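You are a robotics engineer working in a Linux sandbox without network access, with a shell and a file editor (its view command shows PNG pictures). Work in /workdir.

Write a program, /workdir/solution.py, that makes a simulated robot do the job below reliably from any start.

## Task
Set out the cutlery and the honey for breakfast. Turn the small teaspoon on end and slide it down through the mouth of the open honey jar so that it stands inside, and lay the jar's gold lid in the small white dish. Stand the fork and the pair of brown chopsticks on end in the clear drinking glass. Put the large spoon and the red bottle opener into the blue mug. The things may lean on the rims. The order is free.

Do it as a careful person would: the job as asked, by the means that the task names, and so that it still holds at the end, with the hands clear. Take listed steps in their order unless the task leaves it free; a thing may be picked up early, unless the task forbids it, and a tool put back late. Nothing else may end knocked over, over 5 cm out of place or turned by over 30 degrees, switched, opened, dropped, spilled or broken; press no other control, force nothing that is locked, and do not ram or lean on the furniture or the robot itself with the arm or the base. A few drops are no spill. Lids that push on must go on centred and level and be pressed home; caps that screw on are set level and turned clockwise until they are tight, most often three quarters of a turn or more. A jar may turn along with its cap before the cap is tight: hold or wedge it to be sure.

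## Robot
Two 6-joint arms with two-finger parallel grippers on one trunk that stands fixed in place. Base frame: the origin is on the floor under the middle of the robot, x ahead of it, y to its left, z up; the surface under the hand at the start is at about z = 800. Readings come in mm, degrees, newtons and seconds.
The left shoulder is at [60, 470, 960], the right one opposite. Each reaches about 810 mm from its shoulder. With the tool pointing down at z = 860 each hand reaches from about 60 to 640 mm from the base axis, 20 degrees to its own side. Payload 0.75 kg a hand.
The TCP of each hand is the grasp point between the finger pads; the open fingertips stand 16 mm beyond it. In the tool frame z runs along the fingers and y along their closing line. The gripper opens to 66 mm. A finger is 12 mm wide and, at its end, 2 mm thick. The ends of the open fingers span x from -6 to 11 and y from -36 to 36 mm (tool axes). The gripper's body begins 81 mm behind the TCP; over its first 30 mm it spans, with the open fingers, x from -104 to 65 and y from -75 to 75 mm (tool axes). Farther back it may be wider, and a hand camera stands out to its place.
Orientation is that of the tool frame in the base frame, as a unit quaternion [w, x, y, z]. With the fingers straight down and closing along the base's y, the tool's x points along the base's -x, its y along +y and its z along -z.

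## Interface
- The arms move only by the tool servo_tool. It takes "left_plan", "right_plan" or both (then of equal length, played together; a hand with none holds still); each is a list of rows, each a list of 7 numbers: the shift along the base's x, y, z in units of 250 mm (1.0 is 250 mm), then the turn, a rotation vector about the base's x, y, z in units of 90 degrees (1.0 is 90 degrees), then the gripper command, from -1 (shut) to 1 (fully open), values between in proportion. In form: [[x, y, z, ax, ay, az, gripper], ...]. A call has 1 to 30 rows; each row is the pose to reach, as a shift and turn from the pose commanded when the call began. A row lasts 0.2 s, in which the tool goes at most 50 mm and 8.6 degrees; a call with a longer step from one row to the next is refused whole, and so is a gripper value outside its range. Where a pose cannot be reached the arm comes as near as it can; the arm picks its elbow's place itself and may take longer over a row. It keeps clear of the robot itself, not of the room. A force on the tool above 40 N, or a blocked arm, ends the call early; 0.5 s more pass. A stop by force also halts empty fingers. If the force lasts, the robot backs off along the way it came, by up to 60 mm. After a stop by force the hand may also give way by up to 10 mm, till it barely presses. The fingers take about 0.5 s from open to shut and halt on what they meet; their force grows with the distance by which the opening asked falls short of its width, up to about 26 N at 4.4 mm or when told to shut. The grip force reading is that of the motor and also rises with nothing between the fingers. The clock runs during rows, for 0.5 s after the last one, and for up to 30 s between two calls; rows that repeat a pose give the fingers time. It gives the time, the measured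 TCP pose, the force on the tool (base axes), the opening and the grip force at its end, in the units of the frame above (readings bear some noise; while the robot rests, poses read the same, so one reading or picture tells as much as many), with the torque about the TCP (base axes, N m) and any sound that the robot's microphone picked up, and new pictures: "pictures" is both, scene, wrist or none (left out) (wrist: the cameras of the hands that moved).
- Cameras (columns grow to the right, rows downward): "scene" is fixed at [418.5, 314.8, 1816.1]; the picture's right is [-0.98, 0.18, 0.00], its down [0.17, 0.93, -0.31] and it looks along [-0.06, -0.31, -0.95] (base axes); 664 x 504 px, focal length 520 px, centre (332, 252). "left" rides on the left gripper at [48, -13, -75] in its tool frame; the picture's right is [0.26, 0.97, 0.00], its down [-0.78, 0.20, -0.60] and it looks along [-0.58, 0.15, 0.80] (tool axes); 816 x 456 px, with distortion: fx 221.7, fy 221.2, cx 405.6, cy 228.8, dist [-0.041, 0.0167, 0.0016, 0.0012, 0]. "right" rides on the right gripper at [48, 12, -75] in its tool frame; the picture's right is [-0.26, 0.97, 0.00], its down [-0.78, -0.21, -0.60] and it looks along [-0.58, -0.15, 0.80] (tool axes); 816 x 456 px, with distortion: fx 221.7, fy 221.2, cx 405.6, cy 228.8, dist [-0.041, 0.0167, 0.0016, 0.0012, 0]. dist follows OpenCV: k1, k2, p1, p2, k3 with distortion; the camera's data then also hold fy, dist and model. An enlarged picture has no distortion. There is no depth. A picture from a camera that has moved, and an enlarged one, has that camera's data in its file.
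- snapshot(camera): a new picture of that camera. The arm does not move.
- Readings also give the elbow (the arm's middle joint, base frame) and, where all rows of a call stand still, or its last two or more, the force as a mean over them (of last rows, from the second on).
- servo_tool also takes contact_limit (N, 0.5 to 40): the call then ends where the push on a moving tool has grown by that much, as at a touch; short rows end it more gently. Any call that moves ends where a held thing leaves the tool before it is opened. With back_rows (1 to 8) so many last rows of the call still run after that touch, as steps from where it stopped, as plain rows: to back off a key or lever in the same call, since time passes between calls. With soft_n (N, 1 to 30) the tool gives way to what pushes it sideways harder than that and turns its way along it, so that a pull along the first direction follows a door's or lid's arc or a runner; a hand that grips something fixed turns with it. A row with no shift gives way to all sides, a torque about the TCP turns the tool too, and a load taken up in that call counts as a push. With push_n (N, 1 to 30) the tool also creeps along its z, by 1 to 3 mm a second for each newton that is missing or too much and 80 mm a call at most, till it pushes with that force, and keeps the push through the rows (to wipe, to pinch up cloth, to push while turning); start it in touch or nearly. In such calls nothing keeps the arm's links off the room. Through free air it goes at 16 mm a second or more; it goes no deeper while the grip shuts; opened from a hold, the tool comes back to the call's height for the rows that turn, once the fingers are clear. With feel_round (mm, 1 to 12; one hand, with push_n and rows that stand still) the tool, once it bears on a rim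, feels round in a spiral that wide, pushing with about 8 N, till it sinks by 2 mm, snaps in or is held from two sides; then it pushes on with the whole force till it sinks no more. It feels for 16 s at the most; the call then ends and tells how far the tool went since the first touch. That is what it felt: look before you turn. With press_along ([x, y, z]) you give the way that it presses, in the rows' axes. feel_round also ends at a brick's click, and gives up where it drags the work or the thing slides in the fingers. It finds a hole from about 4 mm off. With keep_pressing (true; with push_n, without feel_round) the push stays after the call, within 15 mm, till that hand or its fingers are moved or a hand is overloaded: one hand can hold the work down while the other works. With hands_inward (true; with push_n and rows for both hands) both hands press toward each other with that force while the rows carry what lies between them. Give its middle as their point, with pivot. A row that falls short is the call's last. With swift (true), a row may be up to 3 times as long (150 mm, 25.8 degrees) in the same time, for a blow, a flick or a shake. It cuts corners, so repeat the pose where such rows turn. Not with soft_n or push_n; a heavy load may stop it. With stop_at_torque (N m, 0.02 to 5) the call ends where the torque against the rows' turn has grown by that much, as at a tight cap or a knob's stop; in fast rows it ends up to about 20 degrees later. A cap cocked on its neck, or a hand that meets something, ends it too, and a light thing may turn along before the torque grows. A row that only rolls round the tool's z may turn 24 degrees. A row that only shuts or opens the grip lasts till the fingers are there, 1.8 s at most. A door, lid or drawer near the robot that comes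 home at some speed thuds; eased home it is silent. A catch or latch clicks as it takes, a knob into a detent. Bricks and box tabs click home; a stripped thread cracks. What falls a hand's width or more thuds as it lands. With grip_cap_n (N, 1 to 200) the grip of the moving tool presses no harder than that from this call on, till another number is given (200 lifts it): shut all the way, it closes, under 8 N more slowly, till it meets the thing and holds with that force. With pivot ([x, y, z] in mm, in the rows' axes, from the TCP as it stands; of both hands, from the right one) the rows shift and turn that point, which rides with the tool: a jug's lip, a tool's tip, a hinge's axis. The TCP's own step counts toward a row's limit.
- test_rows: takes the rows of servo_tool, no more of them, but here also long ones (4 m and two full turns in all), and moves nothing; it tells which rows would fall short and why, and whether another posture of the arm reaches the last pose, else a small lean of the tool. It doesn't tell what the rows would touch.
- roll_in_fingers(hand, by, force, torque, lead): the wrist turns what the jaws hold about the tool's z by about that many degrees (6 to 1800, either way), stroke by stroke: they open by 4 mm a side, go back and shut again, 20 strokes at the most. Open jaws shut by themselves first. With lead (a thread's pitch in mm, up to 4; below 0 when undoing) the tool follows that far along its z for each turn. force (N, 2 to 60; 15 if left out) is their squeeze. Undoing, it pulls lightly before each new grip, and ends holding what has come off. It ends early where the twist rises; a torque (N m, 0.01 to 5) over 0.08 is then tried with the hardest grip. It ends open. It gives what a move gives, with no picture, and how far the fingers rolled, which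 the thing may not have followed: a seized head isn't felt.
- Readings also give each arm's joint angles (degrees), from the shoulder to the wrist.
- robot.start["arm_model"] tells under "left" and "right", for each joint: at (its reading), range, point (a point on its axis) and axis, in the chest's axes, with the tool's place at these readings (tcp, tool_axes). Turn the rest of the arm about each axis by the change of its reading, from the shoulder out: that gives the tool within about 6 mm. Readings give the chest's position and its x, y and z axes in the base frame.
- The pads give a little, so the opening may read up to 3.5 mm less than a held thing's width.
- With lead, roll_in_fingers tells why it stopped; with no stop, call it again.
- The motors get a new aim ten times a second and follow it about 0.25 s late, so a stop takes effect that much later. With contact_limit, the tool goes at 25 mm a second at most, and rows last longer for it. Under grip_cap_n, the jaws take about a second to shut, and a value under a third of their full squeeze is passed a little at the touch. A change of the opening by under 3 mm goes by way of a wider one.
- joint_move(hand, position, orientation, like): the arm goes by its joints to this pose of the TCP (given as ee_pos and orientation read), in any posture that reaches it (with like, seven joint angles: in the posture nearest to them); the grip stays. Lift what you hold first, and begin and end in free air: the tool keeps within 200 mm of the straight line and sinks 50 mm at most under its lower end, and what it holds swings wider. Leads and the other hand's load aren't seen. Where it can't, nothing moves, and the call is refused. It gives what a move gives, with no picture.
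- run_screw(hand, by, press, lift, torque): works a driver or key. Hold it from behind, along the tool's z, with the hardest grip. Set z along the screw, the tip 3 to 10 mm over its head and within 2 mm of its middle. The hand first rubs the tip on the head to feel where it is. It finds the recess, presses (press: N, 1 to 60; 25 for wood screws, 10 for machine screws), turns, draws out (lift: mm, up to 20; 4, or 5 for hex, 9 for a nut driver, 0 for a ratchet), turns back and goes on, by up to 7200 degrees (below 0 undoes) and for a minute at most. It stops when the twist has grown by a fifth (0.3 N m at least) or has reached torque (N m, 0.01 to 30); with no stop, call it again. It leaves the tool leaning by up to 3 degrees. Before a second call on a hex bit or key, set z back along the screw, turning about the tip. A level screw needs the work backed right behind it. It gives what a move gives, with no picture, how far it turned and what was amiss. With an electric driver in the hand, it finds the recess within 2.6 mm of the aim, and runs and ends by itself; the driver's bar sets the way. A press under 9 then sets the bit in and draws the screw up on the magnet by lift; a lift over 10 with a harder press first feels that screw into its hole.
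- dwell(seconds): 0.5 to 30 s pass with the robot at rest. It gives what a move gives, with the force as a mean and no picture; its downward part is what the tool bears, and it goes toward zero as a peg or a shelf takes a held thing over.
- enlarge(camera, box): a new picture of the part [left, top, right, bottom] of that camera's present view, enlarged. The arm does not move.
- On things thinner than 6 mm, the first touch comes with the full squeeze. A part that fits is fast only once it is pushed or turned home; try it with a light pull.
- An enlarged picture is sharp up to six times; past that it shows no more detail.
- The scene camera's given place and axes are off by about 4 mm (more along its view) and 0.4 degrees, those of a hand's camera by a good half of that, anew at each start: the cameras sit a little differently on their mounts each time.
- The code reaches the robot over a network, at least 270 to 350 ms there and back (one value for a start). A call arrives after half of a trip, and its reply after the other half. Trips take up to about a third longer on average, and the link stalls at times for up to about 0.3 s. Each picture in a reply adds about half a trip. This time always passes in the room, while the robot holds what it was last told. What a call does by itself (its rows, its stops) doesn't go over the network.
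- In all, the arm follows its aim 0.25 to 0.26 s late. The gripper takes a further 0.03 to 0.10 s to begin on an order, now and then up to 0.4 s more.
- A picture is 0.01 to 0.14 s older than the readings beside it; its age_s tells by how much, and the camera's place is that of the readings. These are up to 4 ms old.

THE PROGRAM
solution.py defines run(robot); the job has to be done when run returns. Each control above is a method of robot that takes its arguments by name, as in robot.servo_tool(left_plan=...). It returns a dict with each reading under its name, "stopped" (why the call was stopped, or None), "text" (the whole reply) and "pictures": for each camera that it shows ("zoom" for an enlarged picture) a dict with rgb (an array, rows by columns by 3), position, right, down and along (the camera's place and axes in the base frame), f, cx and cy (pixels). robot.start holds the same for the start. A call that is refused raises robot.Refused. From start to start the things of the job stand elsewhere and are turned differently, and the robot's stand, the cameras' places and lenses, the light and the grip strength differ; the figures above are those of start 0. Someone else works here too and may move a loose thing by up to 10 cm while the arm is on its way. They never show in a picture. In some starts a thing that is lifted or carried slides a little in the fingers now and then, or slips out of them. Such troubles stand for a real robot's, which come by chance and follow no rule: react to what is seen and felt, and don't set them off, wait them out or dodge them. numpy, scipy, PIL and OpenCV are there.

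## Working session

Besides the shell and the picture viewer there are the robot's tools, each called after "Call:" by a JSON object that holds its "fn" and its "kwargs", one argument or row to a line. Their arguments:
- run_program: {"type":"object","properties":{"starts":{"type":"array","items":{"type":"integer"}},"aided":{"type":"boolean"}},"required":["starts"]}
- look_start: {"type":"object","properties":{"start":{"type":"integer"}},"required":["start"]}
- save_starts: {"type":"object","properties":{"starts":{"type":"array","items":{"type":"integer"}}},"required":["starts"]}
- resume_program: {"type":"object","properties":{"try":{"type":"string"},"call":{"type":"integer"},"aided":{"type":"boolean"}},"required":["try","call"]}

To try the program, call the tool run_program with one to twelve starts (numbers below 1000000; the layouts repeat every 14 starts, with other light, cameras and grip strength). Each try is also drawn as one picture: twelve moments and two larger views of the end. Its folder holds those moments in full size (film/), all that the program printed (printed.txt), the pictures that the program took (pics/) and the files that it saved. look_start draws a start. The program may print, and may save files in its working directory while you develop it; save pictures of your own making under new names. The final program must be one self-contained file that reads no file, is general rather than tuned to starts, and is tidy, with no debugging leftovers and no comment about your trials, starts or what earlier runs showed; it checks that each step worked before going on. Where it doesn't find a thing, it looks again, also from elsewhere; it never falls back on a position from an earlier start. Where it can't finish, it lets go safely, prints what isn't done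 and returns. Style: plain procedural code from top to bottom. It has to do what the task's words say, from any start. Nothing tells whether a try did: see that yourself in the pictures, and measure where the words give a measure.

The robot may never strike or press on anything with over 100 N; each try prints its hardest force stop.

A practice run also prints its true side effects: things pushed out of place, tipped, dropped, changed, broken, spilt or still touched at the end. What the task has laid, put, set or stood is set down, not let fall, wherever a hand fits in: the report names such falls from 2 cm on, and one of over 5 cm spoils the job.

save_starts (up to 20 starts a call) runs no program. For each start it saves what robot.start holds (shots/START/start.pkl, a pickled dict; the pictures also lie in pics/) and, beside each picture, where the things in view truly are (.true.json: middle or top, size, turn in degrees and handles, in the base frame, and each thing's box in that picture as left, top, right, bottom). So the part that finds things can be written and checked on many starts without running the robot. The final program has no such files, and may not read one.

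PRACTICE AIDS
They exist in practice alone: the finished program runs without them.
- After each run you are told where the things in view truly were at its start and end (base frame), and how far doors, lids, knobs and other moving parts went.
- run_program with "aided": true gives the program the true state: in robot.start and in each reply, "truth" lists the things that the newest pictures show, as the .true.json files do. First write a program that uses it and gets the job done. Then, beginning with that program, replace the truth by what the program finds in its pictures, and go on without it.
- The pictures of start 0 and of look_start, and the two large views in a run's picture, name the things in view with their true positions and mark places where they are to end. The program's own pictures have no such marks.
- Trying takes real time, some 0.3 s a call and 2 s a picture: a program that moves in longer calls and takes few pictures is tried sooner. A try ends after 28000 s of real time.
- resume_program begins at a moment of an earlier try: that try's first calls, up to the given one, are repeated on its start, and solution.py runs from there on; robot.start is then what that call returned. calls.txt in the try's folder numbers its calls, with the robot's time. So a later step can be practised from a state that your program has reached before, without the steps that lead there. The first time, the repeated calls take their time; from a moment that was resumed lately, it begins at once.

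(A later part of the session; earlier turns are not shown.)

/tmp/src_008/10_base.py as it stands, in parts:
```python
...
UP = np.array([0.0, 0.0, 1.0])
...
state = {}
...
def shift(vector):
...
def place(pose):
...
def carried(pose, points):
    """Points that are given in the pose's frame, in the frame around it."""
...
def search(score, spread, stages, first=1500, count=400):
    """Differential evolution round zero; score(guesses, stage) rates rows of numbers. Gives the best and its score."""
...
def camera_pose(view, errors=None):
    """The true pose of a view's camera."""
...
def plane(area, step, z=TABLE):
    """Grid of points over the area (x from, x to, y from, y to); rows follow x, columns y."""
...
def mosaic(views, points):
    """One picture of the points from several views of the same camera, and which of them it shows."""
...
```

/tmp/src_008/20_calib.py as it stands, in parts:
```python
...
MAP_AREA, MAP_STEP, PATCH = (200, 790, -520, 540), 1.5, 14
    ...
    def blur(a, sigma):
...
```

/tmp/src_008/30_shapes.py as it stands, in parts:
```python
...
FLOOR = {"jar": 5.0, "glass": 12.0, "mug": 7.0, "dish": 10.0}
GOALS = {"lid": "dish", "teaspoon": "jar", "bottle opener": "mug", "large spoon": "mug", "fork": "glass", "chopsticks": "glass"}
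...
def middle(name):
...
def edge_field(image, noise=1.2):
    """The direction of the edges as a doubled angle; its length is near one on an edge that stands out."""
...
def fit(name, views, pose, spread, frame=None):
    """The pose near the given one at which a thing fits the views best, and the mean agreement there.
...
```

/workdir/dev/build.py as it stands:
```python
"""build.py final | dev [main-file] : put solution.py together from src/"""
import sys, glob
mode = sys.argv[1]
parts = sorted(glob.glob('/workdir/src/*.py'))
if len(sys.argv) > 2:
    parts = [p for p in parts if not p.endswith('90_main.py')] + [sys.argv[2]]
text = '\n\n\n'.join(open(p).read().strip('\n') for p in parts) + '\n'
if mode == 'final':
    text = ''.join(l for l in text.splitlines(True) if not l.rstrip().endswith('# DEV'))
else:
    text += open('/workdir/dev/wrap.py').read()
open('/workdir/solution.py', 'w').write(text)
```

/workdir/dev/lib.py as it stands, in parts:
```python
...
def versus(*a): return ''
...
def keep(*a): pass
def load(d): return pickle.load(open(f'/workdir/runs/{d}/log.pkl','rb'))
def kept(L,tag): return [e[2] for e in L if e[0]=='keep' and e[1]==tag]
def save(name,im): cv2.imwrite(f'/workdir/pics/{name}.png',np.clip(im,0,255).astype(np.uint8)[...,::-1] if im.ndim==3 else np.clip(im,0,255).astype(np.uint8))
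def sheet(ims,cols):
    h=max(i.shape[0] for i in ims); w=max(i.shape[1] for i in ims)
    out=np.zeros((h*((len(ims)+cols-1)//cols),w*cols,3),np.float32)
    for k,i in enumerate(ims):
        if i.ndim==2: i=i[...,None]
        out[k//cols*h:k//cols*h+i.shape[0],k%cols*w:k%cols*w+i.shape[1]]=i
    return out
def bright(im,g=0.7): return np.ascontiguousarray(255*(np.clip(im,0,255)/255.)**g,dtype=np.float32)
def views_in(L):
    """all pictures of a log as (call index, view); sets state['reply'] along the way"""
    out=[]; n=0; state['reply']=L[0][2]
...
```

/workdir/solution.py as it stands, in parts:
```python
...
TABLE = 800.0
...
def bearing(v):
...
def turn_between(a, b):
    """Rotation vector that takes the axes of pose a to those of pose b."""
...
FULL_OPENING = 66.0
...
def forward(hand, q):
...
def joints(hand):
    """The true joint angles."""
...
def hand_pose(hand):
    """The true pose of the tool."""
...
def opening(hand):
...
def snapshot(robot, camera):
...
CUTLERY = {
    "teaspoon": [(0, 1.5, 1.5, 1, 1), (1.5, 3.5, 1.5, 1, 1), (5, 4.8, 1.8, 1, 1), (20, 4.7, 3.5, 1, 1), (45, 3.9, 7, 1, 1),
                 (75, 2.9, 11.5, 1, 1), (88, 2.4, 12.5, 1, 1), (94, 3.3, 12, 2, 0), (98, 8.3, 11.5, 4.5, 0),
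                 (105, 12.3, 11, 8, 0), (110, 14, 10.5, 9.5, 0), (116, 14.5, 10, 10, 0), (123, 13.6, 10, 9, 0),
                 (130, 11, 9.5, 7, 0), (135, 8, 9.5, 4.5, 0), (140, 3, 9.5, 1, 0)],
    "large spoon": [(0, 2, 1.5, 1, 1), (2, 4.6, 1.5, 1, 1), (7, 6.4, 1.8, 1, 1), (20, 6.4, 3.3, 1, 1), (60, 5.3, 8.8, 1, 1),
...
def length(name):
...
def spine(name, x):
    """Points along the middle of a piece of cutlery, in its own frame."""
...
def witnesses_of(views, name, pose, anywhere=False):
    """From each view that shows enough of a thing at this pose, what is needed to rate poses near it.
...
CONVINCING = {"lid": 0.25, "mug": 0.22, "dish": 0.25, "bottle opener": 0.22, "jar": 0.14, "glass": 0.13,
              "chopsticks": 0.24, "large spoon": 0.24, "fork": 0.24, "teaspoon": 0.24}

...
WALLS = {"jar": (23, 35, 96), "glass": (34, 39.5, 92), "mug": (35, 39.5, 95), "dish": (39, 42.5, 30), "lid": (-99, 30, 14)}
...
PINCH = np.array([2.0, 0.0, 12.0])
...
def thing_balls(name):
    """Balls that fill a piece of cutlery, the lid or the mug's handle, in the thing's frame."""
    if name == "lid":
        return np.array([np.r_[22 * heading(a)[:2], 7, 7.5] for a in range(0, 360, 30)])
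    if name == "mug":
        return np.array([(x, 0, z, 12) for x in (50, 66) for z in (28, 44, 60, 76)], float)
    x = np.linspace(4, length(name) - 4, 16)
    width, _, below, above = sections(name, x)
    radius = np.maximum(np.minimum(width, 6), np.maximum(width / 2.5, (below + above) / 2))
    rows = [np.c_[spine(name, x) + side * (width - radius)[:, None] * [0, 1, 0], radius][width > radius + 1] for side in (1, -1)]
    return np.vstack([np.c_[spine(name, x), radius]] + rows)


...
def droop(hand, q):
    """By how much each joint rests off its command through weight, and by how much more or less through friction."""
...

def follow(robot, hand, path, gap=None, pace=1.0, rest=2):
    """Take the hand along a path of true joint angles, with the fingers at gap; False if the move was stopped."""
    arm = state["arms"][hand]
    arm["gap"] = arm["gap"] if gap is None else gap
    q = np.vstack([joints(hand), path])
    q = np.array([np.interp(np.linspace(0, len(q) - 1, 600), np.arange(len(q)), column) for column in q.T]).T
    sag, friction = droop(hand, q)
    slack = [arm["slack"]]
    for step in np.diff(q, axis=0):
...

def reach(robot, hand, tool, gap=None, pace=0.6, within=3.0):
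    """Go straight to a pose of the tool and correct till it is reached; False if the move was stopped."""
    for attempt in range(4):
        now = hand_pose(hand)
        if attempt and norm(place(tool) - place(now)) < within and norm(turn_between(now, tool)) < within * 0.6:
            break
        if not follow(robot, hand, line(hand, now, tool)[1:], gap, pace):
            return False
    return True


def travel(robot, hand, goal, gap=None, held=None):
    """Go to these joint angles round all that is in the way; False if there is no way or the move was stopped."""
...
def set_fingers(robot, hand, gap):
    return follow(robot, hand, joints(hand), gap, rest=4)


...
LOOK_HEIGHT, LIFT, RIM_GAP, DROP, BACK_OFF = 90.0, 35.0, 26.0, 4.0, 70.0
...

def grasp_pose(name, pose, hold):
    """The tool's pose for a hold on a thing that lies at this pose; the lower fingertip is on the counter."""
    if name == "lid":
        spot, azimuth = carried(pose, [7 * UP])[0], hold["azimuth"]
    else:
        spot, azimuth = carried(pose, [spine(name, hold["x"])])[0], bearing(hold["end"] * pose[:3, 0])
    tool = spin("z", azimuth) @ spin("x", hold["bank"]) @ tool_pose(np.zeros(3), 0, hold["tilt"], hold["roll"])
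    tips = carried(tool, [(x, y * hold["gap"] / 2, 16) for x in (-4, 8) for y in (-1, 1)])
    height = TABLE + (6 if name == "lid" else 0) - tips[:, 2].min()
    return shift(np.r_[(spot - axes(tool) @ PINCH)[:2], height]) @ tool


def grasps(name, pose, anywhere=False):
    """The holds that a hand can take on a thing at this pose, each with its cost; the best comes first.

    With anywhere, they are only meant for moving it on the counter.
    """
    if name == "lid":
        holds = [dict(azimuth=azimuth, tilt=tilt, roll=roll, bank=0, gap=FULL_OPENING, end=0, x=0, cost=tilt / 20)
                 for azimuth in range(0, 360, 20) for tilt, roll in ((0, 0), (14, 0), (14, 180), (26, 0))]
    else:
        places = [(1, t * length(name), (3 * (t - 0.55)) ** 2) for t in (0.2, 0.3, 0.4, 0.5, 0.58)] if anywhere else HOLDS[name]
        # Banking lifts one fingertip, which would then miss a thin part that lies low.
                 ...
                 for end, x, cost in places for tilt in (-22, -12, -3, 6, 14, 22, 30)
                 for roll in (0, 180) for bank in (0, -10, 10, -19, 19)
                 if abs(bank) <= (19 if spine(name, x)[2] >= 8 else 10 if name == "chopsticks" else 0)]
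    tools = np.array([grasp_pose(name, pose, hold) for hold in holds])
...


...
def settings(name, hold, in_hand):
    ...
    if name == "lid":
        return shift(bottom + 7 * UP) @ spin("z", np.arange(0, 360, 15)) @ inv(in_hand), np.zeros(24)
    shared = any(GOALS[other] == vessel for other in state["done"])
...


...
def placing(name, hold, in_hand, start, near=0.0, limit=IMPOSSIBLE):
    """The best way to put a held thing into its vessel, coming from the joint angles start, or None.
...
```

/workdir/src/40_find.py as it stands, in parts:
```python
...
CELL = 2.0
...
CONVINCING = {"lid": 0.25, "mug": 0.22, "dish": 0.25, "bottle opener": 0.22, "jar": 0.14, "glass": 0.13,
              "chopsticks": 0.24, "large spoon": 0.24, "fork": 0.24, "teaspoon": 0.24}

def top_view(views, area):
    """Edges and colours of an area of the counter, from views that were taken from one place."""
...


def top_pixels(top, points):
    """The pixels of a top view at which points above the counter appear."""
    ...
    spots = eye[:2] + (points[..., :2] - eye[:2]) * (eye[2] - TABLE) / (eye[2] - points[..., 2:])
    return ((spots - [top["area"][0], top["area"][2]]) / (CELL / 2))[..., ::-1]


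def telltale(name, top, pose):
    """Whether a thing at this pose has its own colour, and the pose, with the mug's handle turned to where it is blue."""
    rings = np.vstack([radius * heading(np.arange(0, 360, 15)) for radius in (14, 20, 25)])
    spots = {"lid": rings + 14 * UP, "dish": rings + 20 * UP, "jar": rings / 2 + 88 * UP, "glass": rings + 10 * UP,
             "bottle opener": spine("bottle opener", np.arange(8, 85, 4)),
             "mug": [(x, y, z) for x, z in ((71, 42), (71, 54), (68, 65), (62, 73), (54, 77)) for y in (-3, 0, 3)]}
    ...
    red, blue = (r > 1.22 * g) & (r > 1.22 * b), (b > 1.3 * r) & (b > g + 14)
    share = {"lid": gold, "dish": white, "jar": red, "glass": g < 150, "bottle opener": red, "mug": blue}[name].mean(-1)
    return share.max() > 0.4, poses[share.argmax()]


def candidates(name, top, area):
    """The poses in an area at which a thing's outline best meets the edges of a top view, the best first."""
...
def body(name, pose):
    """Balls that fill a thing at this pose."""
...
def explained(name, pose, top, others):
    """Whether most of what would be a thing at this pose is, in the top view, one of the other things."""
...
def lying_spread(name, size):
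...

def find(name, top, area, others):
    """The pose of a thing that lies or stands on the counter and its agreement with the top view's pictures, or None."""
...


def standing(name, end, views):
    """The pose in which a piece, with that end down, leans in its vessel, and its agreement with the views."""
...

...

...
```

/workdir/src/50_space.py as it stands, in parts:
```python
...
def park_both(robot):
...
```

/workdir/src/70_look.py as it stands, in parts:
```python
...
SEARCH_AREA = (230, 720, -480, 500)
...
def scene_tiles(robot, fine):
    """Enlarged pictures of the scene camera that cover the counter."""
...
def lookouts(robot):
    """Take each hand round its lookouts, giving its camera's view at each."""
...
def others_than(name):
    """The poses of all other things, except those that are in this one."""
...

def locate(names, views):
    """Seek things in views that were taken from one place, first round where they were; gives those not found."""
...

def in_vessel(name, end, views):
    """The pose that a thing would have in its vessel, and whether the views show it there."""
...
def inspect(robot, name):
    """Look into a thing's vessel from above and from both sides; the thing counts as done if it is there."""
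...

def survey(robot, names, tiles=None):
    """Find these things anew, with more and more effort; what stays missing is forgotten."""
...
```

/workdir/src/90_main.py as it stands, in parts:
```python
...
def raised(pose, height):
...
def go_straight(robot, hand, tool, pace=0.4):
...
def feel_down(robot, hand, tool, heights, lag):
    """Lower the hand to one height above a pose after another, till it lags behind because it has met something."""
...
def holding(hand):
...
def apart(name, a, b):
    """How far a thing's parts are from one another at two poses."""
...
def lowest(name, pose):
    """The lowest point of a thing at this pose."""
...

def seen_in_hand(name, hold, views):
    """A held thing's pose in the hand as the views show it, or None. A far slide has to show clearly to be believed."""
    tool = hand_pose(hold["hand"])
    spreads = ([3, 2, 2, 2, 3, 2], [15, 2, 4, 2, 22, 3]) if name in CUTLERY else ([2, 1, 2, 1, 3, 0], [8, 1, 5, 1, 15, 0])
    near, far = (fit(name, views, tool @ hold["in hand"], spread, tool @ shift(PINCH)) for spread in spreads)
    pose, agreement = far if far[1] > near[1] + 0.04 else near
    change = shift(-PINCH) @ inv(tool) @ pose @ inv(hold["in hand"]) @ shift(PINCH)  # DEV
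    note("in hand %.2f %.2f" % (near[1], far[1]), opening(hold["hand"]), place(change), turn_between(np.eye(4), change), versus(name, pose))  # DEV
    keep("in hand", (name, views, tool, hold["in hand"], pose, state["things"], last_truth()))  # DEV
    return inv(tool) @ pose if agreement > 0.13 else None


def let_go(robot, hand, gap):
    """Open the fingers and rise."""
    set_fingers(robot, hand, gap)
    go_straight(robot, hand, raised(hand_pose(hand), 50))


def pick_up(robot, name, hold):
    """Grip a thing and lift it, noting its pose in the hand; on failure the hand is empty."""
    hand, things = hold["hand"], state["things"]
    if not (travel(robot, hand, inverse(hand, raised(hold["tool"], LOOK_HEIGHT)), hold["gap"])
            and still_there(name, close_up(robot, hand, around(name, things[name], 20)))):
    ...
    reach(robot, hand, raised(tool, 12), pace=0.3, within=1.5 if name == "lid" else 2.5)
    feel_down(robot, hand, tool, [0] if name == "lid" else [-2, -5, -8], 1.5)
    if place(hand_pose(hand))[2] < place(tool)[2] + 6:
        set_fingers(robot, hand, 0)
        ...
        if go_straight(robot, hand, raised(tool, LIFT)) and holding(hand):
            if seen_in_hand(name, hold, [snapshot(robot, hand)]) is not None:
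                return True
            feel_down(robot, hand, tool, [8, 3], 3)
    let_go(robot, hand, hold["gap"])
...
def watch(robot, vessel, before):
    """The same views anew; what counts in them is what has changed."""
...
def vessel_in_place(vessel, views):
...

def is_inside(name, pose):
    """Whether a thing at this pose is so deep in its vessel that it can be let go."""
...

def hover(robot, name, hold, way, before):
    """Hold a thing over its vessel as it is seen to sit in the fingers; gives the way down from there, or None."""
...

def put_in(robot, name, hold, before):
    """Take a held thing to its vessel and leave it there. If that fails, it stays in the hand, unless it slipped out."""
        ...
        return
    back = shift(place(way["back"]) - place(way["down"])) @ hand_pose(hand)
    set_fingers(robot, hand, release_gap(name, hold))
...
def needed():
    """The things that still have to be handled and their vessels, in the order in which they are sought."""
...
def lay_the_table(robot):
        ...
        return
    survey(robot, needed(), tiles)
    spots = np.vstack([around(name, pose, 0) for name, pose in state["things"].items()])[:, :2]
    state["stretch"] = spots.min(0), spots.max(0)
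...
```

```bash
cd /workdir && python3 - <<'EOF'
def sub(path, old, new, count=1):
    s = open(path).read()
    assert s.count(old) >= 1, (path, old)
    open(path, 'w').write(s.replace(old, new, count))
def between(path, a, b, new):
    s = open(path).read()
    i = s.index(a); j = s.index(b, i) if b else len(s)
    open(path, 'w').write(s[:i] + new + s[j:])

p = 'src/40_find.py'
sub(p, ''', "glass": rings + 10 * UP,
''', ''',
''')
sub(p, '"glass": g < 150, ', '')
between(p, 'def top_view(', 'def top_pixels', '''def top_view(views):
    """Edges and colours of the counter, from views that were taken from one place."""
    colours, seen = mosaic(views, plane(MAP_AREA, CELL / 2))
    field = edge_field(colours, 1.0) * cv2.erode(seen.astype(np.uint8), np.ones((7, 7), np.uint8))[..., None]
    background = state.get("background", 0) if views[0]["camera"] == "scene" else 0
    return {"eye": place(camera_pose(views[0])), "colours": cv2.blur(colours, (3, 3)),
            "field": cv2.GaussianBlur(field, (0, 0), 1.4) - background * seen[..., None]}


def learn_background(views):
    """Note the edges that belong to none of the things, so that they mislead no later search."""
    top = top_view(views)
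    for name, pose in state["things"].items():
        balls = body(name, pose)
        for spot, radius in zip(top_pixels(top, balls[:, :3]), balls[:, 3]):
            cv2.circle(top["field"], spot.astype(int).tolist(), int(radius + 12), (0, 0), -1)
    state["background"] = top["field"]


''')
sub(p, '[top["area"][0], top["area"][2]]', 'MAP_AREA[::2]')
between(p, 'def find(', 'def standing', '''def find(name, top, area, others, views):
    """The pose of a thing on the counter, as a top view suggests it and the views bear it out, or None."""
    found = []
    for pose, rough in candidates(name, top, area):
        if len(found) == 3 or rough < (0.75 * found[0][2] if found else 0.6 * CONVINCING[name]):
            break
        if telltale(name, top, pose)[0] and not explained(name, pose, top, others):
            found.append(fit(name, views, pose, lying_spread(name, 3)) + (rough,))
    pose, agreement, _ = max(found, key=lambda entry: entry[1] + entry[2], default=(None, 0, 0))
    note(name, [(round(f[1], 2), round(float(f[2]), 2)) for f in found], level=1)  # DEV
    return telltale(name, top, pose)[1] if agreement > CONVINCING[name] else None


''')

p = 'src/70_look.py'
between(p, 'def locate(', 'def in_vessel', '''def locate(names, top, views):
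    """Seek things in a top view, first round where they were; gives those that are not found."""
    things, missing = state["things"], []
    for name in names:
        pose = None
        if name in things and name in FLOOR:
            pose, agreement = fit(name, views, things[name], lying_spread(name, 3))
            note("again", name, "%.2f" % agreement, level=1)  # DEV
            pose = pose if agreement > CONVINCING[name] else None
        if name in things and pose is None:
            x, y, _ = carried(things[name], [middle(name)])[0]
            pose = find(name, top, (x - 120, x + 120, y - 120, y + 120), others_than(name), views)
        if pose is None:
            pose = find(name, top, SEARCH_AREA, others_than(name), views)
        if pose is None:
            missing.append(name)
            continue
        for piece in state["done"]:
            if GOALS[piece] == name:
                things[piece] = shift(place(pose) - place(things[name])) @ things[piece]
        things[name] = pose
    return missing


''')
between(p, 'def survey(', None, '''def survey(robot, names, views=None):
    """Find these things anew, with more and more effort; what stays missing is forgotten."""
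    park_both(robot)
    missing = names
    for fine in (True,) if views else (False, True):
        if missing:
            views = scene_tiles(robot, fine) if not views or len(views) < 8 else views
            missing = locate(missing, top_view(views), views)
    missing = [name for name in missing if not (name in state["ends"] and inspect(robot, name))]
    views = []
    for view in lookouts(robot) if missing else ():
        views.append(view)
        missing = locate(missing, top_view([view]), views) if len(views) > 1 else missing
        if not missing:
            break
    park_both(robot)
    for name in missing:
        state["things"].pop(name, None)
    note("survey", "missing" * bool(missing), *missing, *[versus(name, state["things"][name], 8) for name in names if name in state["things"]])  # DEV


def strays(robot):
    """The things that count as done and yet lie on the counter."""
    views = scene_tiles(robot, False)
    top = top_view(views)
    found = {name: find(name, top, SEARCH_AREA, state["things"], views) for name in state["done"]}
    keep("strays", (views, state["things"], state["background"]))  # DEV
    note("strays", [name for name, pose in found.items() if pose is not None])  # DEV
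    return {name: pose for name, pose in found.items() if pose is not None}
''')
EOF
cat > dev/t32.py <<'EOF'
# background subtraction: strays at the end of real runs, and re-finding in the middle of them
exec(open('/workdir/dev/lib.py').read())
N=[]
def note(*a,**k): N.append(a)
for d in sys.argv[1:]:
    L=load(d); state['errors']=kept(L,'errors')[-1]; V=views_in(L); C=[e for e in L if e[0]!='keep']
    S=[(n,v) for n,v in V if v['camera']=='scene']
    first=[v for n,v in S[:8]]; state.pop('background',0); state['things']={}; state['done']=[]
    t=time.time(); print(d,'missing',locate(list(CONVINCING),top_view(first),first),'%.0fs'%(time.time()-t),[(a[0][:5],a[1]) for a in N]); N.clear()
    learn_background(first); F=dict(state['things'])
    groups=[[S[i+k][1] for k in range(3)] for i in range(8,len(S)-2) if S[i+2][0]-S[i][0]==2 and C[S[i][0]-1][0]!='enlarge']
    for g in (groups[0],groups[3],groups[-1]):
        top=top_view(g); ves={n:F[n] for n in FLOOR}; out=[]
        if g is groups[-1]: ves.update(kept(L,'in vessel')[-1][3]); 
        for n in GOALS:
            others={k:v for k,v in ves.items() if k!=n or g is groups[-1]}
            p=find(n,top,SEARCH_AREA,others,g); out.append('%s %s %s'%(n[:5],N[-1][1],'' if p is None else '%.0f'%apart(n,p,F[n])))
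        print('  ',*out,sep=' | ',flush=True)
    N.clear(); del L,V,S,C
EOF
export OMP_NUM_THREADS=1; (python3 dev/t32.py 009_start14 009_start24 > /tmp/a.txt 2>&1 & python3 dev/t32.py 009_start15 008_start2 > /tmp/b.txt 2>&1; wait); cat /tmp/a.txt /tmp/b.txt
```

```text
Traceback (most recent call last):
  File "/workdir/dev/t32.py", line 9, in <module>
    t=time.time(); print(d,'missing',locate(list(CONVINCING),top_view(first),first),'%.0fs'%(time.time()-t),[(a[0][:5],a[1]) for a in N]); N.clear()
                                     ~~~~~~^^^^^^^^^^^^^^^^^^^^^^^^^^^^^^^^^^^^^^^^
  File "/workdir/src/70_look.py", line 54, in locate
    pose = find(name, top, SEARCH_AREA, others_than(name), views)
  File "/workdir/src/40_find.py", line 106, in find
    for pose, rough in candidates(name, top, area):
                       ~~~~~~~~~~^^^^^^^^^^^^^^^^^
  File "/workdir/src/40_find.py", line 73, in candidates
    cv2.scaleAdd(layers[z, k][i:i + rows, j:j + columns], weight, total, total)
    ~~~~~~~~~~~~^^^^^^^^^^^^^^^^^^^^^^^^^^^^^^^^^^^^^^^^^^^^^^^^^^^^^^^^^^^^^^^
cv2.error: OpenCV(4.12.0) /io/opencv/modules/core/src/matmul.dispatch.cpp:645: error: (-215:Assertion failed) type == _src2.type() in function 'scaleAdd'

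Traceback (most recent call last):
  File "/workdir/dev/t32.py", line 9, in <module>
    t=time.time(); print(d,'missing',locate(list(CONVINCING),top_view(first),first),'%.0fs'%(time.time()-t),[(a[0][:5],a[1]) for a in N]); N.clear()
                                     ~~~~~~^^^^^^^^^^^^^^^^^^^^^^^^^^^^^^^^^^^^^^^^
  File "/workdir/src/70_look.py", line 54, in locate
    pose = find(name, top, SEARCH_AREA, others_than(name), views)
  File "/workdir/src/40_find.py", line 106, in find
    for pose, rough in candidates(name, top, area):
                       ~~~~~~~~~~^^^^^^^^^^^^^^^^^
  File "/workdir/src/40_find.py", line 73, in candidates
    cv2.scaleAdd(layers[z, k][i:i + rows, j:j + columns], weight, total, total)
    ~~~~~~~~~~~~^^^^^^^^^^^^^^^^^^^^^^^^^^^^^^^^^^^^^^^^^^^^^^^^^^^^^^^^^^^^^^^
cv2.error: OpenCV(4.12.0) /io/opencv/modules/core/src/matmul.dispatch.cpp:645: error: (-215:Assertion failed) type == _src2.type() in function 'scaleAdd'
```

```bash
cd /workdir && sed -i 's/background = state.get("background", 0) if views\[0\]\["camera"\] == "scene" else 0/background = state["background"] if views[0]["camera"] == "scene" and "background" in state else 0 * field/' src/40_find.py
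export OMP_NUM_THREADS=1; (python3 dev/t32.py 009_start14 009_start24 > /tmp/a.txt 2>&1 & python3 dev/t32.py 009_start15 008_start2 > /tmp/b.txt 2>&1; wait); cat /tmp/a.txt /tmp/b.txt
```

```text
009_start14 missing [] 17s [('lid', [(0.53, 0.55)]), ('mug', [(0.57, 0.46)]), ('dish', [(0.61, 0.4)]), ('bottl', [(0.5, 0.38)]), ('jar', [(0.33, 0.29)]), ('glass', [(0.35, 0.27)]), ('chops', [(0.63, 0.39), (0.43, 0.32), (0.39, 0.32)]), ('large', [(0.55, 0.39)]), ('fork', [(0.48, 0.38), (0.33, 0.28)]), ('teasp', [(0.51, 0.35)])]
   | lid []  | teasp [(0.51, 0.35), (0.35, 0.29), (0.28, 0.27)] 0 | bottl [(0.5, 0.38)] 0 | large [(0.57, 0.39)] 0 | fork [(0.51, 0.38), (0.38, 0.31)] 1 | chops [(0.65, 0.39)] 0
   | lid []  | teasp [(0.34, 0.29), (0.42, 0.26), (0.34, 0.25)] 397 | bottl [(0.16, 0.16)]  | large [(0.56, 0.38), (0.37, 0.29)] 0 | fork [(0.51, 0.38), (0.38, 0.31)] 1 | chops [(0.65, 0.4)] 0
   | lid []  | teasp [(0.23, 0.24), (0.2, 0.21), (0.19, 0.21)]  | bottl [(0.14, 0.16), (0.14, 0.14)]  | large [(0.23, 0.19), (0.19, 0.19), (0.18, 0.17)]  | fork [(0.24, 0.21), (0.26, 0.21), (0.2, 0.19)] 177 | chops [(0.32, 0.24), (0.24, 0.2), (0.26, 0.19)] 188
009_start24 missing [] 18s [('lid', [(0.52, 0.49)]), ('mug', [(0.57, 0.47)]), ('dish', [(0.59, 0.43)]), ('bottl', [(0.55, 0.43)]), ('jar', [(0.28, 0.24)]), ('glass', [(0.39, 0.38)]), ('chops', [(0.52, 0.37)]), ('large', [(0.57, 0.47)]), ('fork', [(0.41, 0.28), (0.22, 0.23), (0.19, 0.21)]), ('teasp', [(0.48, 0.34), (0.3, 0.3), (0.21, 0.28)])]
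   | lid []  | teasp [(0.5, 0.35), (0.45, 0.35), (0.38, 0.32)] 0 | bottl [(0.59, 0.43)] 0 | large [(0.6, 0.45)] 0 | fork [(0.43, 0.31), (0.37, 0.3), (0.35, 0.29)] 1 | chops [(0.59, 0.36)] 0
   | lid []  | teasp [(0.45, 0.35), (0.35, 0.32), (0.37, 0.31)] 225 | bottl [(0.59, 0.43)] 0 | large [(0.6, 0.45)] 0 | fork [(0.43, 0.31), (0.37, 0.3), (0.35, 0.29)] 1 | chops [(0.59, 0.35)] 0
   | lid []  | teasp [(0.27, 0.22), (0.16, 0.17)] 260 | bottl []  | large [(0.19, 0.15), (0.22, 0.15), (0.2, 0.15)]  | fork [(0.16, 0.17), (0.14, 0.14), (0.13, 0.13)]  | chops [(0.19, 0.17), (0.2, 0.17), (0.19, 0.14)] 
009_start15 missing [] 14s [('lid', [(0.57, 0.54)]), ('mug', [(0.55, 0.47)]), ('dish', [(0.56, 0.4)]), ('bottl', [(0.45, 0.37)]), ('jar', [(0.31, 0.25)]), ('glass', [(0.28, 0.24)]), ('chops', [(0.66, 0.45), (0.36, 0.34)]), ('large', [(0.66, 0.44)]), ('fork', [(0.49, 0.41)]), ('teasp', [(0.49, 0.29), (0.23, 0.27), (0.2, 0.26)])]
   | lid []  | teasp [(0.43, 0.31), (0.33, 0.3), (0.29, 0.3)] 300 | bottl [(0.45, 0.37)] 0 | large [(0.71, 0.45)] 0 | fork [(0.57, 0.38), (0.41, 0.3)] 1 | chops [(0.68, 0.45)] 0
   | lid []  | teasp [(0.45, 0.36), (0.43, 0.31), (0.29, 0.3)] 16 | bottl [(0.45, 0.37)] 0 | large [(0.71, 0.45)] 0 | fork [(0.57, 0.38), (0.41, 0.3)] 0 | chops [(0.68, 0.44)] 0
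   | lid []  | teasp [(0.16, 0.23), (0.19, 0.19)]  | bottl [(0.13, 0.15)]  | large [(0.35, 0.16), (0.16, 0.15), (0.17, 0.15)] 215 | fork [(0.13, 0.15), (0.15, 0.14), (0.13, 0.13)]  | chops [(0.18, 0.15), (0.1, 0.14), (0.09, 0.14)] 
008_start2 missing [] 16s [('lid', [(0.6, 0.56)]), ('mug', [(0.58, 0.46)]), ('dish', [(0.57, 0.4)]), ('bottl', [(0.51, 0.46)]), ('jar', [(0.26, 0.23)]), ('glass', [(0.21, 0.18), (0.14, 0.15)]), ('chops', [(0.7, 0.46)]), ('large', [(0.58, 0.44)]), ('fork', [(0.56, 0.42)]), ('teasp', [(0.67, 0.43)])]
   | lid []  | teasp [(0.71, 0.44)] 0 | bottl [(0.5, 0.43)] 1 | large [(0.62, 0.4), (0.4, 0.3), (0.38, 0.3)] 0 | fork [(0.57, 0.42)] 0 | chops [(0.72, 0.42)] 0
   | lid []  | teasp [(0.46, 0.29), (0.48, 0.28), (0.29, 0.28)] 437 | bottl [(0.19, 0.18)]  | large [(0.73, 0.51)] 76 | fork [(0.57, 0.42)] 0 | chops [(0.72, 0.42)] 0
   | lid []  | teasp [(0.29, 0.26), (0.26, 0.23), (0.22, 0.22)] 286 | bottl []  | large [(0.28, 0.17), (0.2, 0.17), (0.2, 0.16)] 487 | fork [(0.34, 0.23), (0.28, 0.19), (0.18, 0.18)] 296 | chops [(0.36, 0.24), (0.36, 0.24)] 296
```

```bash
cd /workdir && cat > dev/ed.py <<'EOF'
def sub(path, old, new, count=1):
    s = open(path).read()
    assert s.count(old) >= 1, (path, old)
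    open(path, 'w').write(s.replace(old, new, count))
def between(path, a, b, new):
    s = open(path).read()
    i = s.index(a); j = s.index(b, i) if b else len(s)
    open(path, 'w').write(s[:i] + new + s[j:])
BASE, CALIB, SHAPES, FIND, SPACE, PLAN, LOOK, MAIN = ['/workdir/src/%s.py' % n for n in '10_base 20_calib 30_shapes 40_find 50_space 60_plan 70_look 90_main'.split()]
EOF
python3 - <<'EOF'
exec(open('/workdir/dev/ed.py').read())
sub(FIND, '"chopsticks": 0.24, "large spoon": 0.24, "fork": 0.24, "teaspoon": 0.24}', '"chopsticks": 0.28, "large spoon": 0.28, "fork": 0.28, "teaspoon": 0.27}')
sub(FIND, 'def find(name, top, area, others, views):', 'def find(name, top, area, others, views, doubt=0.0):')
sub(FIND, 'else 0.6 * CONVINCING[name]):', 'else 0.7 * (CONVINCING[name] + doubt)):')
sub(FIND, 'if agreement > CONVINCING[name] else None', 'if agreement > CONVINCING[name] + doubt else None')
sub(LOOK, 'state["things"], views) for name in state["done"]}', 'state["things"], views, 0.1) for name in state["done"]}')
between(LOOK, 'def survey(', '    note("survey"', '''def survey(robot, names):
    """Find these things anew, with more and more effort; what stays missing is forgotten."""
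    park_both(robot)
    missing, views = names, []
    for fine in (False, True):
        if missing:
            views = scene_tiles(robot, fine)
            missing = locate(missing, top_view(views), views)
    missing = [name for name in missing if not (name in state["ends"] and inspect(robot, name))]
    for view in lookouts(robot) if missing else ():
        views.append(view)
        missing = locate(missing, top_view([view]), views)
        if not missing:
            break
    park_both(robot)
    for name in missing:
        state["things"].pop(name, None)
''')
sub(MAIN, '''    survey(robot, needed(), tiles)
''', '''    survey(robot, locate(needed(), top_view(tiles), tiles))
    learn_background(tiles)
    note("first", *[versus(name, pose, 8) for name, pose in state["things"].items()])  # DEV
''')

between(SPACE, 'def follow(', 'def reach(', '''def at_rest(hand):
    """The command under which an arm stays where it is and presses on nothing."""
    q = joints(hand)
    return q - state["errors"][hand] - droop(hand, q)[0]


def command(robot, hand, commands, pace, rest):
    """Send a hand along a path of commanded joint angles, in rows of even length; False if the move was stopped."""
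    arm, tools = state["arms"][hand], forward(hand, commands)
    rows_needed = np.r_[0, np.cumsum(np.maximum(norm(np.diff(place(tools), axis=0), axis=1) / 30,
                                                norm(turn_between(tools[:-1], tools[1:]), axis=1) / 6))] / pace
    marks = np.linspace(0, rows_needed[-1], int(rows_needed[-1]) + 2)[1:]
    stops = np.array([np.interp(marks, rows_needed, column) for column in commands.T]).T
    stops = np.vstack([stops] + [stops[-1]] * rest)
    for part in np.array_split(stops, -(-len(stops) // 30)):
        base, tools = forward(hand, arm["aim"]), forward(hand, part)
        rows = np.c_[(place(tools) - place(base)) / 250, turn_between(base, tools) / 90,
                     np.full(len(part), 2 * arm["gap"] / FULL_OPENING - 1)]
        state["reply"] = robot.servo_tool(**{hand + "_plan": rows.tolist()})
        arm["aim"] = part[-1]
        if state["reply"]["stopped"]:
            arm.update(aim=at_rest(hand), slack=np.zeros(6))
            return False
    return True


def follow(robot, hand, path, gap=None, pace=1.0, rest=2):
    """Take the hand along a path of true joint angles, with the fingers at gap; False if the move was stopped."""
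    arm = state["arms"][hand]
    q = np.vstack([joints(hand), path])
    q = np.array([np.interp(np.linspace(0, len(q) - 1, 600), np.arange(len(q)), column) for column in q.T]).T
    sag, friction = droop(hand, q)
    slack = [arm["slack"]]
    for step in np.diff(q, axis=0):
        slack.append(np.clip(slack[-1] + step / 0.06, -1, 1))
    ahead = q + friction * slack - sag
    arm.update(gap=arm["gap"] if gap is None else gap, slack=slack[-1])
    return command(robot, hand, arm["aim"] + ahead - ahead[0], pace, rest)


def ease(robot, hand):
    """Stop pressing on what the hand has met."""
    state["arms"][hand]["slack"] = np.zeros(6)
    command(robot, hand, np.array([state["arms"][hand]["aim"], at_rest(hand)]), 1.0, 1)


''')
sub(SPACE, '''    return follow(robot, hand, joints(hand), gap, rest=4)
''', '''    """Open or shut the fingers; a stop halts them, so they are then told once more."""
    return any(follow(robot, hand, joints(hand), gap, rest=4) for _ in range(2))
''')

sub(PLAN, '''        return shift(bottom + 7 * UP) @''', '''        return shift(bottom + 3 * UP) @''')
sub(PLAN, '''def grasp_pose(name, pose, hold):
    """The tool's pose for a hold on a thing that lies at this pose; the lower fingertip is on the counter."""
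''', '''def tip_height(name, x):
    """How far over the counter the lower fingertip grips; it has to touch the counter only for a part that lies low."""
    return 6.0 if name == "lid" else 2.0 if spine(name, x)[2] >= 8 else 0.0


def grasp_pose(name, pose, hold):
    """The tool's pose for a hold on a thing that lies at this pose."""
''')
sub(PLAN, 'height = TABLE + (6 if name == "lid" else 0) - tips[:, 2].min()', 'height = TABLE + tip_height(name, hold["x"]) - tips[:, 2].min()')
sub(PLAN, '''if abs(bank) <= (19 if spine(name, x)[2] >= 8 else 10 if name == "chopsticks" else 0)]''', '''if abs(bank) <= (19 if spine(name, x)[2] >= 10 else 10 if spine(name, x)[2] >= 8 or name == "chopsticks" else 0)]''')

between(MAIN, 'def seen_in_hand', 'def let_go', '''def seen_in_hand(name, hold, views):
    """A held thing's pose in the hand as the views show it, or None. A far slide has to show clearly to be believed."""
    tool = hand_pose(hold["hand"])
    known = tool @ hold["in hand"]
    spreads = ([3, 2, 2, 2, 3, 2], [15, 2, 4, 2, 22, 3]) if name in CUTLERY else ([2, 1, 2, 1, 3, 0], [8, 1, 5, 1, 15, 0])
    near, far = (fit(name, views, known, spread, tool @ shift(PINCH)) for spread in spreads)
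    pose, agreement = far if far[1] > near[1] + 0.04 and norm(turn_between(known, far[0])) < 50 else near
    change = shift(-PINCH) @ inv(tool) @ pose @ inv(hold["in hand"]) @ shift(PINCH)  # DEV
    note("in hand %.2f %.2f" % (near[1], far[1]), opening(hold["hand"]), place(change), turn_between(np.eye(4), change), versus(name, pose))  # DEV
    keep("in hand", (name, views, tool, hold["in hand"], pose, state["things"], last_truth()))  # DEV
    return inv(tool) @ pose if agreement > 0.13 else None


def looks_wrong(name, hold, view):
    """Whether a hand's own view shows the place of the thing that it should hold, and the thing is not there."""
    tool = hand_pose(hold["hand"])
    _, agreement = fit(name, [view], tool @ hold["in hand"], [5, 2, 2, 2, 6, 2], tool @ shift(PINCH))
    note("lifted %.2f" % agreement, opening(hold["hand"]))  # DEV
    return agreement < 0.18 and bool(witnesses_of([view], name, tool @ hold["in hand"]))


''')
sub(MAIN, '''    feel_down(robot, hand, tool, [0] if name == "lid" else [-2, -5, -8], 1.5)
''', '''    feel_down(robot, hand, tool, [0] if tip_height(name, hold["x"]) else [-2, -4.5, -7], 1.2)
    ease(robot, hand)
''')
sub(MAIN, '''            if seen_in_hand(name, hold, [snapshot(robot, hand)]) is not None:
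                return True
''', '''            if not looks_wrong(name, hold, snapshot(robot, hand)):
                return True
''')
between(MAIN, 'def is_inside', 'def hover', '')
between(MAIN, 'def put_in', '    back = shift(', '''def enter(robot, name, hold, way, before):
    """Lower a held thing through its vessel's mouth and on to the bottom; False if it is seen or felt to miss."""
    hand, vessel = hold["hand"], GOALS[name]
    mouth = max(8, place(way["above"])[2] - place(way["down"])[2] - RIM_GAP - 20)
    if not (reach(robot, hand, way["above"], within=2) and reach(robot, hand, raised(way["down"], mouth), pace=0.35)):
        return False
    views = watch(robot, vessel, before) if name in CUTLERY else []
    seen = seen_in_hand(name, hold, [snapshot(robot, hand)] + views)
    hold["in hand"] = hold["in hand"] if seen is None else seen
    pose = hand_pose(hand) @ hold["in hand"]
    foot = (lowest(name, pose) if name in CUTLERY else place(pose)) - place(state["things"][vessel])
    note("foot", foot)  # DEV
    if (norm(foot[:2]) > (WALLS[vessel][0] + 3 if name in CUTLERY else 12) or foot[2] > WALLS[vessel][2]
            or views and not vessel_in_place(vessel, views)):
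        return False
    if name in CUTLERY:
        go_straight(robot, hand, raised(way["down"], 22), 0.35)
    feel_down(robot, hand, way["down"], [10, 0] if name in CUTLERY else [0], 4)
    return place(hand_pose(hand))[2] < place(way["down"])[2] + (25 if name in CUTLERY else 7)


def put_in(robot, name, hold, before):
    """Take a held thing to its vessel and leave it there. If that fails, it stays in the hand, unless it slipped out."""
    hand, vessel = hold["hand"], GOALS[name]
    way = placing(name, hold, hold["in hand"], joints(hand))
    if not (way and travel(robot, hand, way["joints"][0], held=(name, hold["in hand"]))):
        return
    for _ in range(3):
        way = hover(robot, name, hold, way, before)
        if not way:
            return
        note("way", "az %.0f cost %.1f room %.0f" % (bearing(way["down"][:3, 2]), way["cost"], way["room"]))  # DEV
        if enter(robot, name, hold, way, before) or not holding(hand):
            break
        go_straight(robot, hand, way["above"])
    else:
        return
''')

W='/workdir/dev/wrap.py'
open(W,'w').write('''

import pickle as _pickle, time as _time, traceback as _tb, weakref as _weak, resource as _res
np.set_printoptions(precision=1, suppress=True, linewidth=200)
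_T0 = _time.time()
_SPENT, _TRUTH, _SEEN, _N = {}, {}, {}, [0, 0]
_run = run
_NOTES = open('notes.txt', 'w')
_FILE = open('log.pkl', 'wb')
def note(*a, level=0):
    print('[%d t=%.0f w=%.0f]' % (_N[0], state.get('reply', {}).get('t', 0), _time.time() - _T0), ' ' * 4 * level, *[x for x in a if not isinstance(x, str) or x], flush=True, file=_NOTES)
NAMES={'teaspoon':'teaspoon','spoon':'large spoon','fork':'fork','bottle opener':'bottle opener','chopsticks':'chopsticks','honey jar':'jar','tumbler':'glass','mug':'mug','dip dish':'dish','lid':'lid'}
def last_truth():
    return list(_TRUTH.values())
def versus(name, pose, above=0):
    for t in last_truth():
        if NAMES.get(t['name']) == name and 'centre' in t:
            c = {'lid': [0, 0, 7], 'dish': [0, 0, 15], 'jar': [0, 0, 48], 'glass': [0, 0, 46], 'mug': [18.5, 0, 47]}.get(name) or [length(name) / 2, 0, {'teaspoon': 7, 'large spoon': 9, 'fork': 11, 'bottle opener': 11.5, 'chopsticks': 4.3}[name]]
            d = carried(pose, [c])[0] - t['centre']
            return '%s%s' % (name[:4] if above else 'err', d) if norm(d) > above else ''
    return ''
def _pack(o):
    if isinstance(o, dict): return {k: _pack(v) for k, v in o.items() if k not in ('field', 'fields')}
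    if isinstance(o, (list, tuple)): return type(o)(_pack(v) for v in o)
    if isinstance(o, np.ndarray) and o.size > 100000 and o.dtype == np.uint8:
        ref, k = _SEEN.get(id(o), (lambda: None, 0))
        if ref() is not o:
            k = _N[1] = _N[1] + 1; _SEEN[id(o)] = _weak.ref(o), k
            _pickle.dump(('image', k, o), _FILE)
        return '@image %d' % k
    return o
def _log(*e):
    e = _pack(e); _pickle.dump(e, _FILE); _FILE.flush()
    if e[0] != 'keep' and not isinstance(e[2], str):
        for t in e[2].get('truth') or []:
            if t['name'] in NAMES: _TRUTH[t['name'], 'top' in t] = t
def keep(tag, obj):
    _log('keep', tag, obj)
class _Rec:
    def __init__(s, r):
        s._r = r; s.start = r.start; s.Refused = r.Refused
        _log('start', {}, r.start)
    def __getattr__(s, n):
        f = getattr(s._r, n)
        def g(**k):
            t0 = _time.time(); _N[0] += 1
            try:
                r = f(**k)
            except s.Refused as e:
                _log(n, k, str(e)); note('REFUSED', n, e); raise
            key = n[:5]; _SPENT[key] = _SPENT.get(key, np.zeros(2)) + [1, _time.time() - t0]
            _log(n, k, r)
            if r.get('stopped'): note('stopped', n, r['stopped'][:110])
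            return r
        return g
def run(robot):
    try:
        _run(_Rec(robot))
    except Exception:
        print(_tb.format_exc()); note(_tb.format_exc())
    note('spent', *['%s %d/%ds' % (k, *v) for k, v in _SPENT.items()], 'cpu %.0f' % _time.process_time(), 'MB %d' % (_res.getrusage(0).ru_maxrss / 1000))
''')
sub('/workdir/dev/lib.py', '''def load(d): return pickle.load(open(f'/workdir/runs/{d}/log.pkl','rb'))
''', '''def load(d):
    f=open(f'/workdir/runs/{d}/log.pkl','rb'); out=[]; ims={}
    def un(o):
        if isinstance(o,dict): return {k:un(v) for k,v in o.items()}
        if isinstance(o,(list,tuple)): return type(o)(un(v) for v in o)
        return ims[int(o[7:])] if isinstance(o,str) and o.startswith('@image ') else o
    while True:
        try: e=pickle.load(f)
        except Exception: return out
        if isinstance(e,list): return e
        if e[0]=='image': ims[e[1]]=e[2]
        else: out.append(un(e))
''')
EOF
python3 dev/build.py dev; sed -n '/^def put_in/,/^def serve/p' src/90_main.py; python3 -m pyflakes solution.py 2>&1 | head; cat > /workdir/dev/n.sh <<'EOF'
#!/bin/bash
# n.sh RUN [pattern]: the notes of a run, short
grep -v '\]     ' /workdir/runs/$1/notes.txt | grep -v "${2:-aligned\| look \| vessel 0\| way \| survey$}" | sed 's/ w=[0-9]*//; s/np.float64//g; s/array//g' | cut -c1-140
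EOF
chmod +x dev/n.sh; rm -rf runs/00[2-7]_*/pics
```

```text
def put_in(robot, name, hold, before):
    """Take a held thing to its vessel and leave it there. If that fails, it stays in the hand, unless it slipped out."""
    hand, vessel = hold["hand"], GOALS[name]
    way = placing(name, hold, hold["in hand"], joints(hand))
    if not (way and travel(robot, hand, way["joints"][0], held=(name, hold["in hand"]))):
        return
    for _ in range(3):
        way = hover(robot, name, hold, way, before)
        if not way:
            return
        note("way", "az %.0f cost %.1f room %.0f" % (bearing(way["down"][:3, 2]), way["cost"], way["room"]))  # DEV
        if enter(robot, name, hold, way, before) or not holding(hand):
            break
        go_straight(robot, hand, way["above"])
    else:
        return
    back = shift(place(way["back"]) - place(way["down"])) @ hand_pose(hand)
    set_fingers(robot, hand, release_gap(name, hold))
    go_straight(robot, hand, back)
    state["things"][name], there = in_vessel(name, hold["end"], watch(robot, vessel, before) + [snapshot(robot, hand)])
    if there:
        state["done"].append(name)
    else:
        inspect(robot, name)


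def serve(robot, name):
python3.13: No module named pyflakes
```

```bash
cd /workdir && python3 - <<'EOF'
exec(open('/workdir/dev/ed.py').read())
sub(MAIN, '''    if (norm(foot[:2]) > (WALLS[vessel][0] + 3 if name in CUTLERY else 12) or foot[2] > WALLS[vessel][2]
            or views and not vessel_in_place(vessel, views)):
        return False
    if name in CUTLERY:
        go_straight(robot, hand, raised(way["down"], 22), 0.35)
    feel_down(robot, hand, way["down"], [10, 0] if name in CUTLERY else [0], 4)
    return place(hand_pose(hand))[2] < place(way["down"])[2] + (25 if name in CUTLERY else 7)
''', '''    if name == "lid":
        if norm(foot[:2]) < 10:
            feel_down(robot, hand, way["down"], [0], 4)
    elif norm(foot[:2]) < WALLS[vessel][0] + 3 and foot[2] < WALLS[vessel][2] - 5 and vessel_in_place(vessel, views):
        feel_down(robot, hand, way["down"], [22, 10, 0], 6)
    return place(hand_pose(hand))[2] < place(way["down"])[2] + mouth / 2
''')
sub(MAIN, 'mouth = max(8, place', 'mouth = max(12, place')
EOF
python3 dev/build.py dev; python3 - <<'EOF'
import ast,builtins
t=ast.parse(open('/workdir/solution.py').read())
defined=set(dir(builtins))
for n in ast.walk(t):
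    if isinstance(n,(ast.FunctionDef,ast.ClassDef)): defined.add(n.name)
    elif isinstance(n,ast.Name) and not isinstance(n.ctx,ast.Load): defined.add(n.id)
    elif isinstance(n,ast.arg): defined.add(n.arg)
    elif isinstance(n,ast.alias): defined.add(n.asname or n.name)
    elif isinstance(n,ast.ExceptHandler) and n.name: defined.add(n.name)
print({n.id for n in ast.walk(t) if isinstance(n,ast.Name)}-defined)
EOF
```

```text
set()
```

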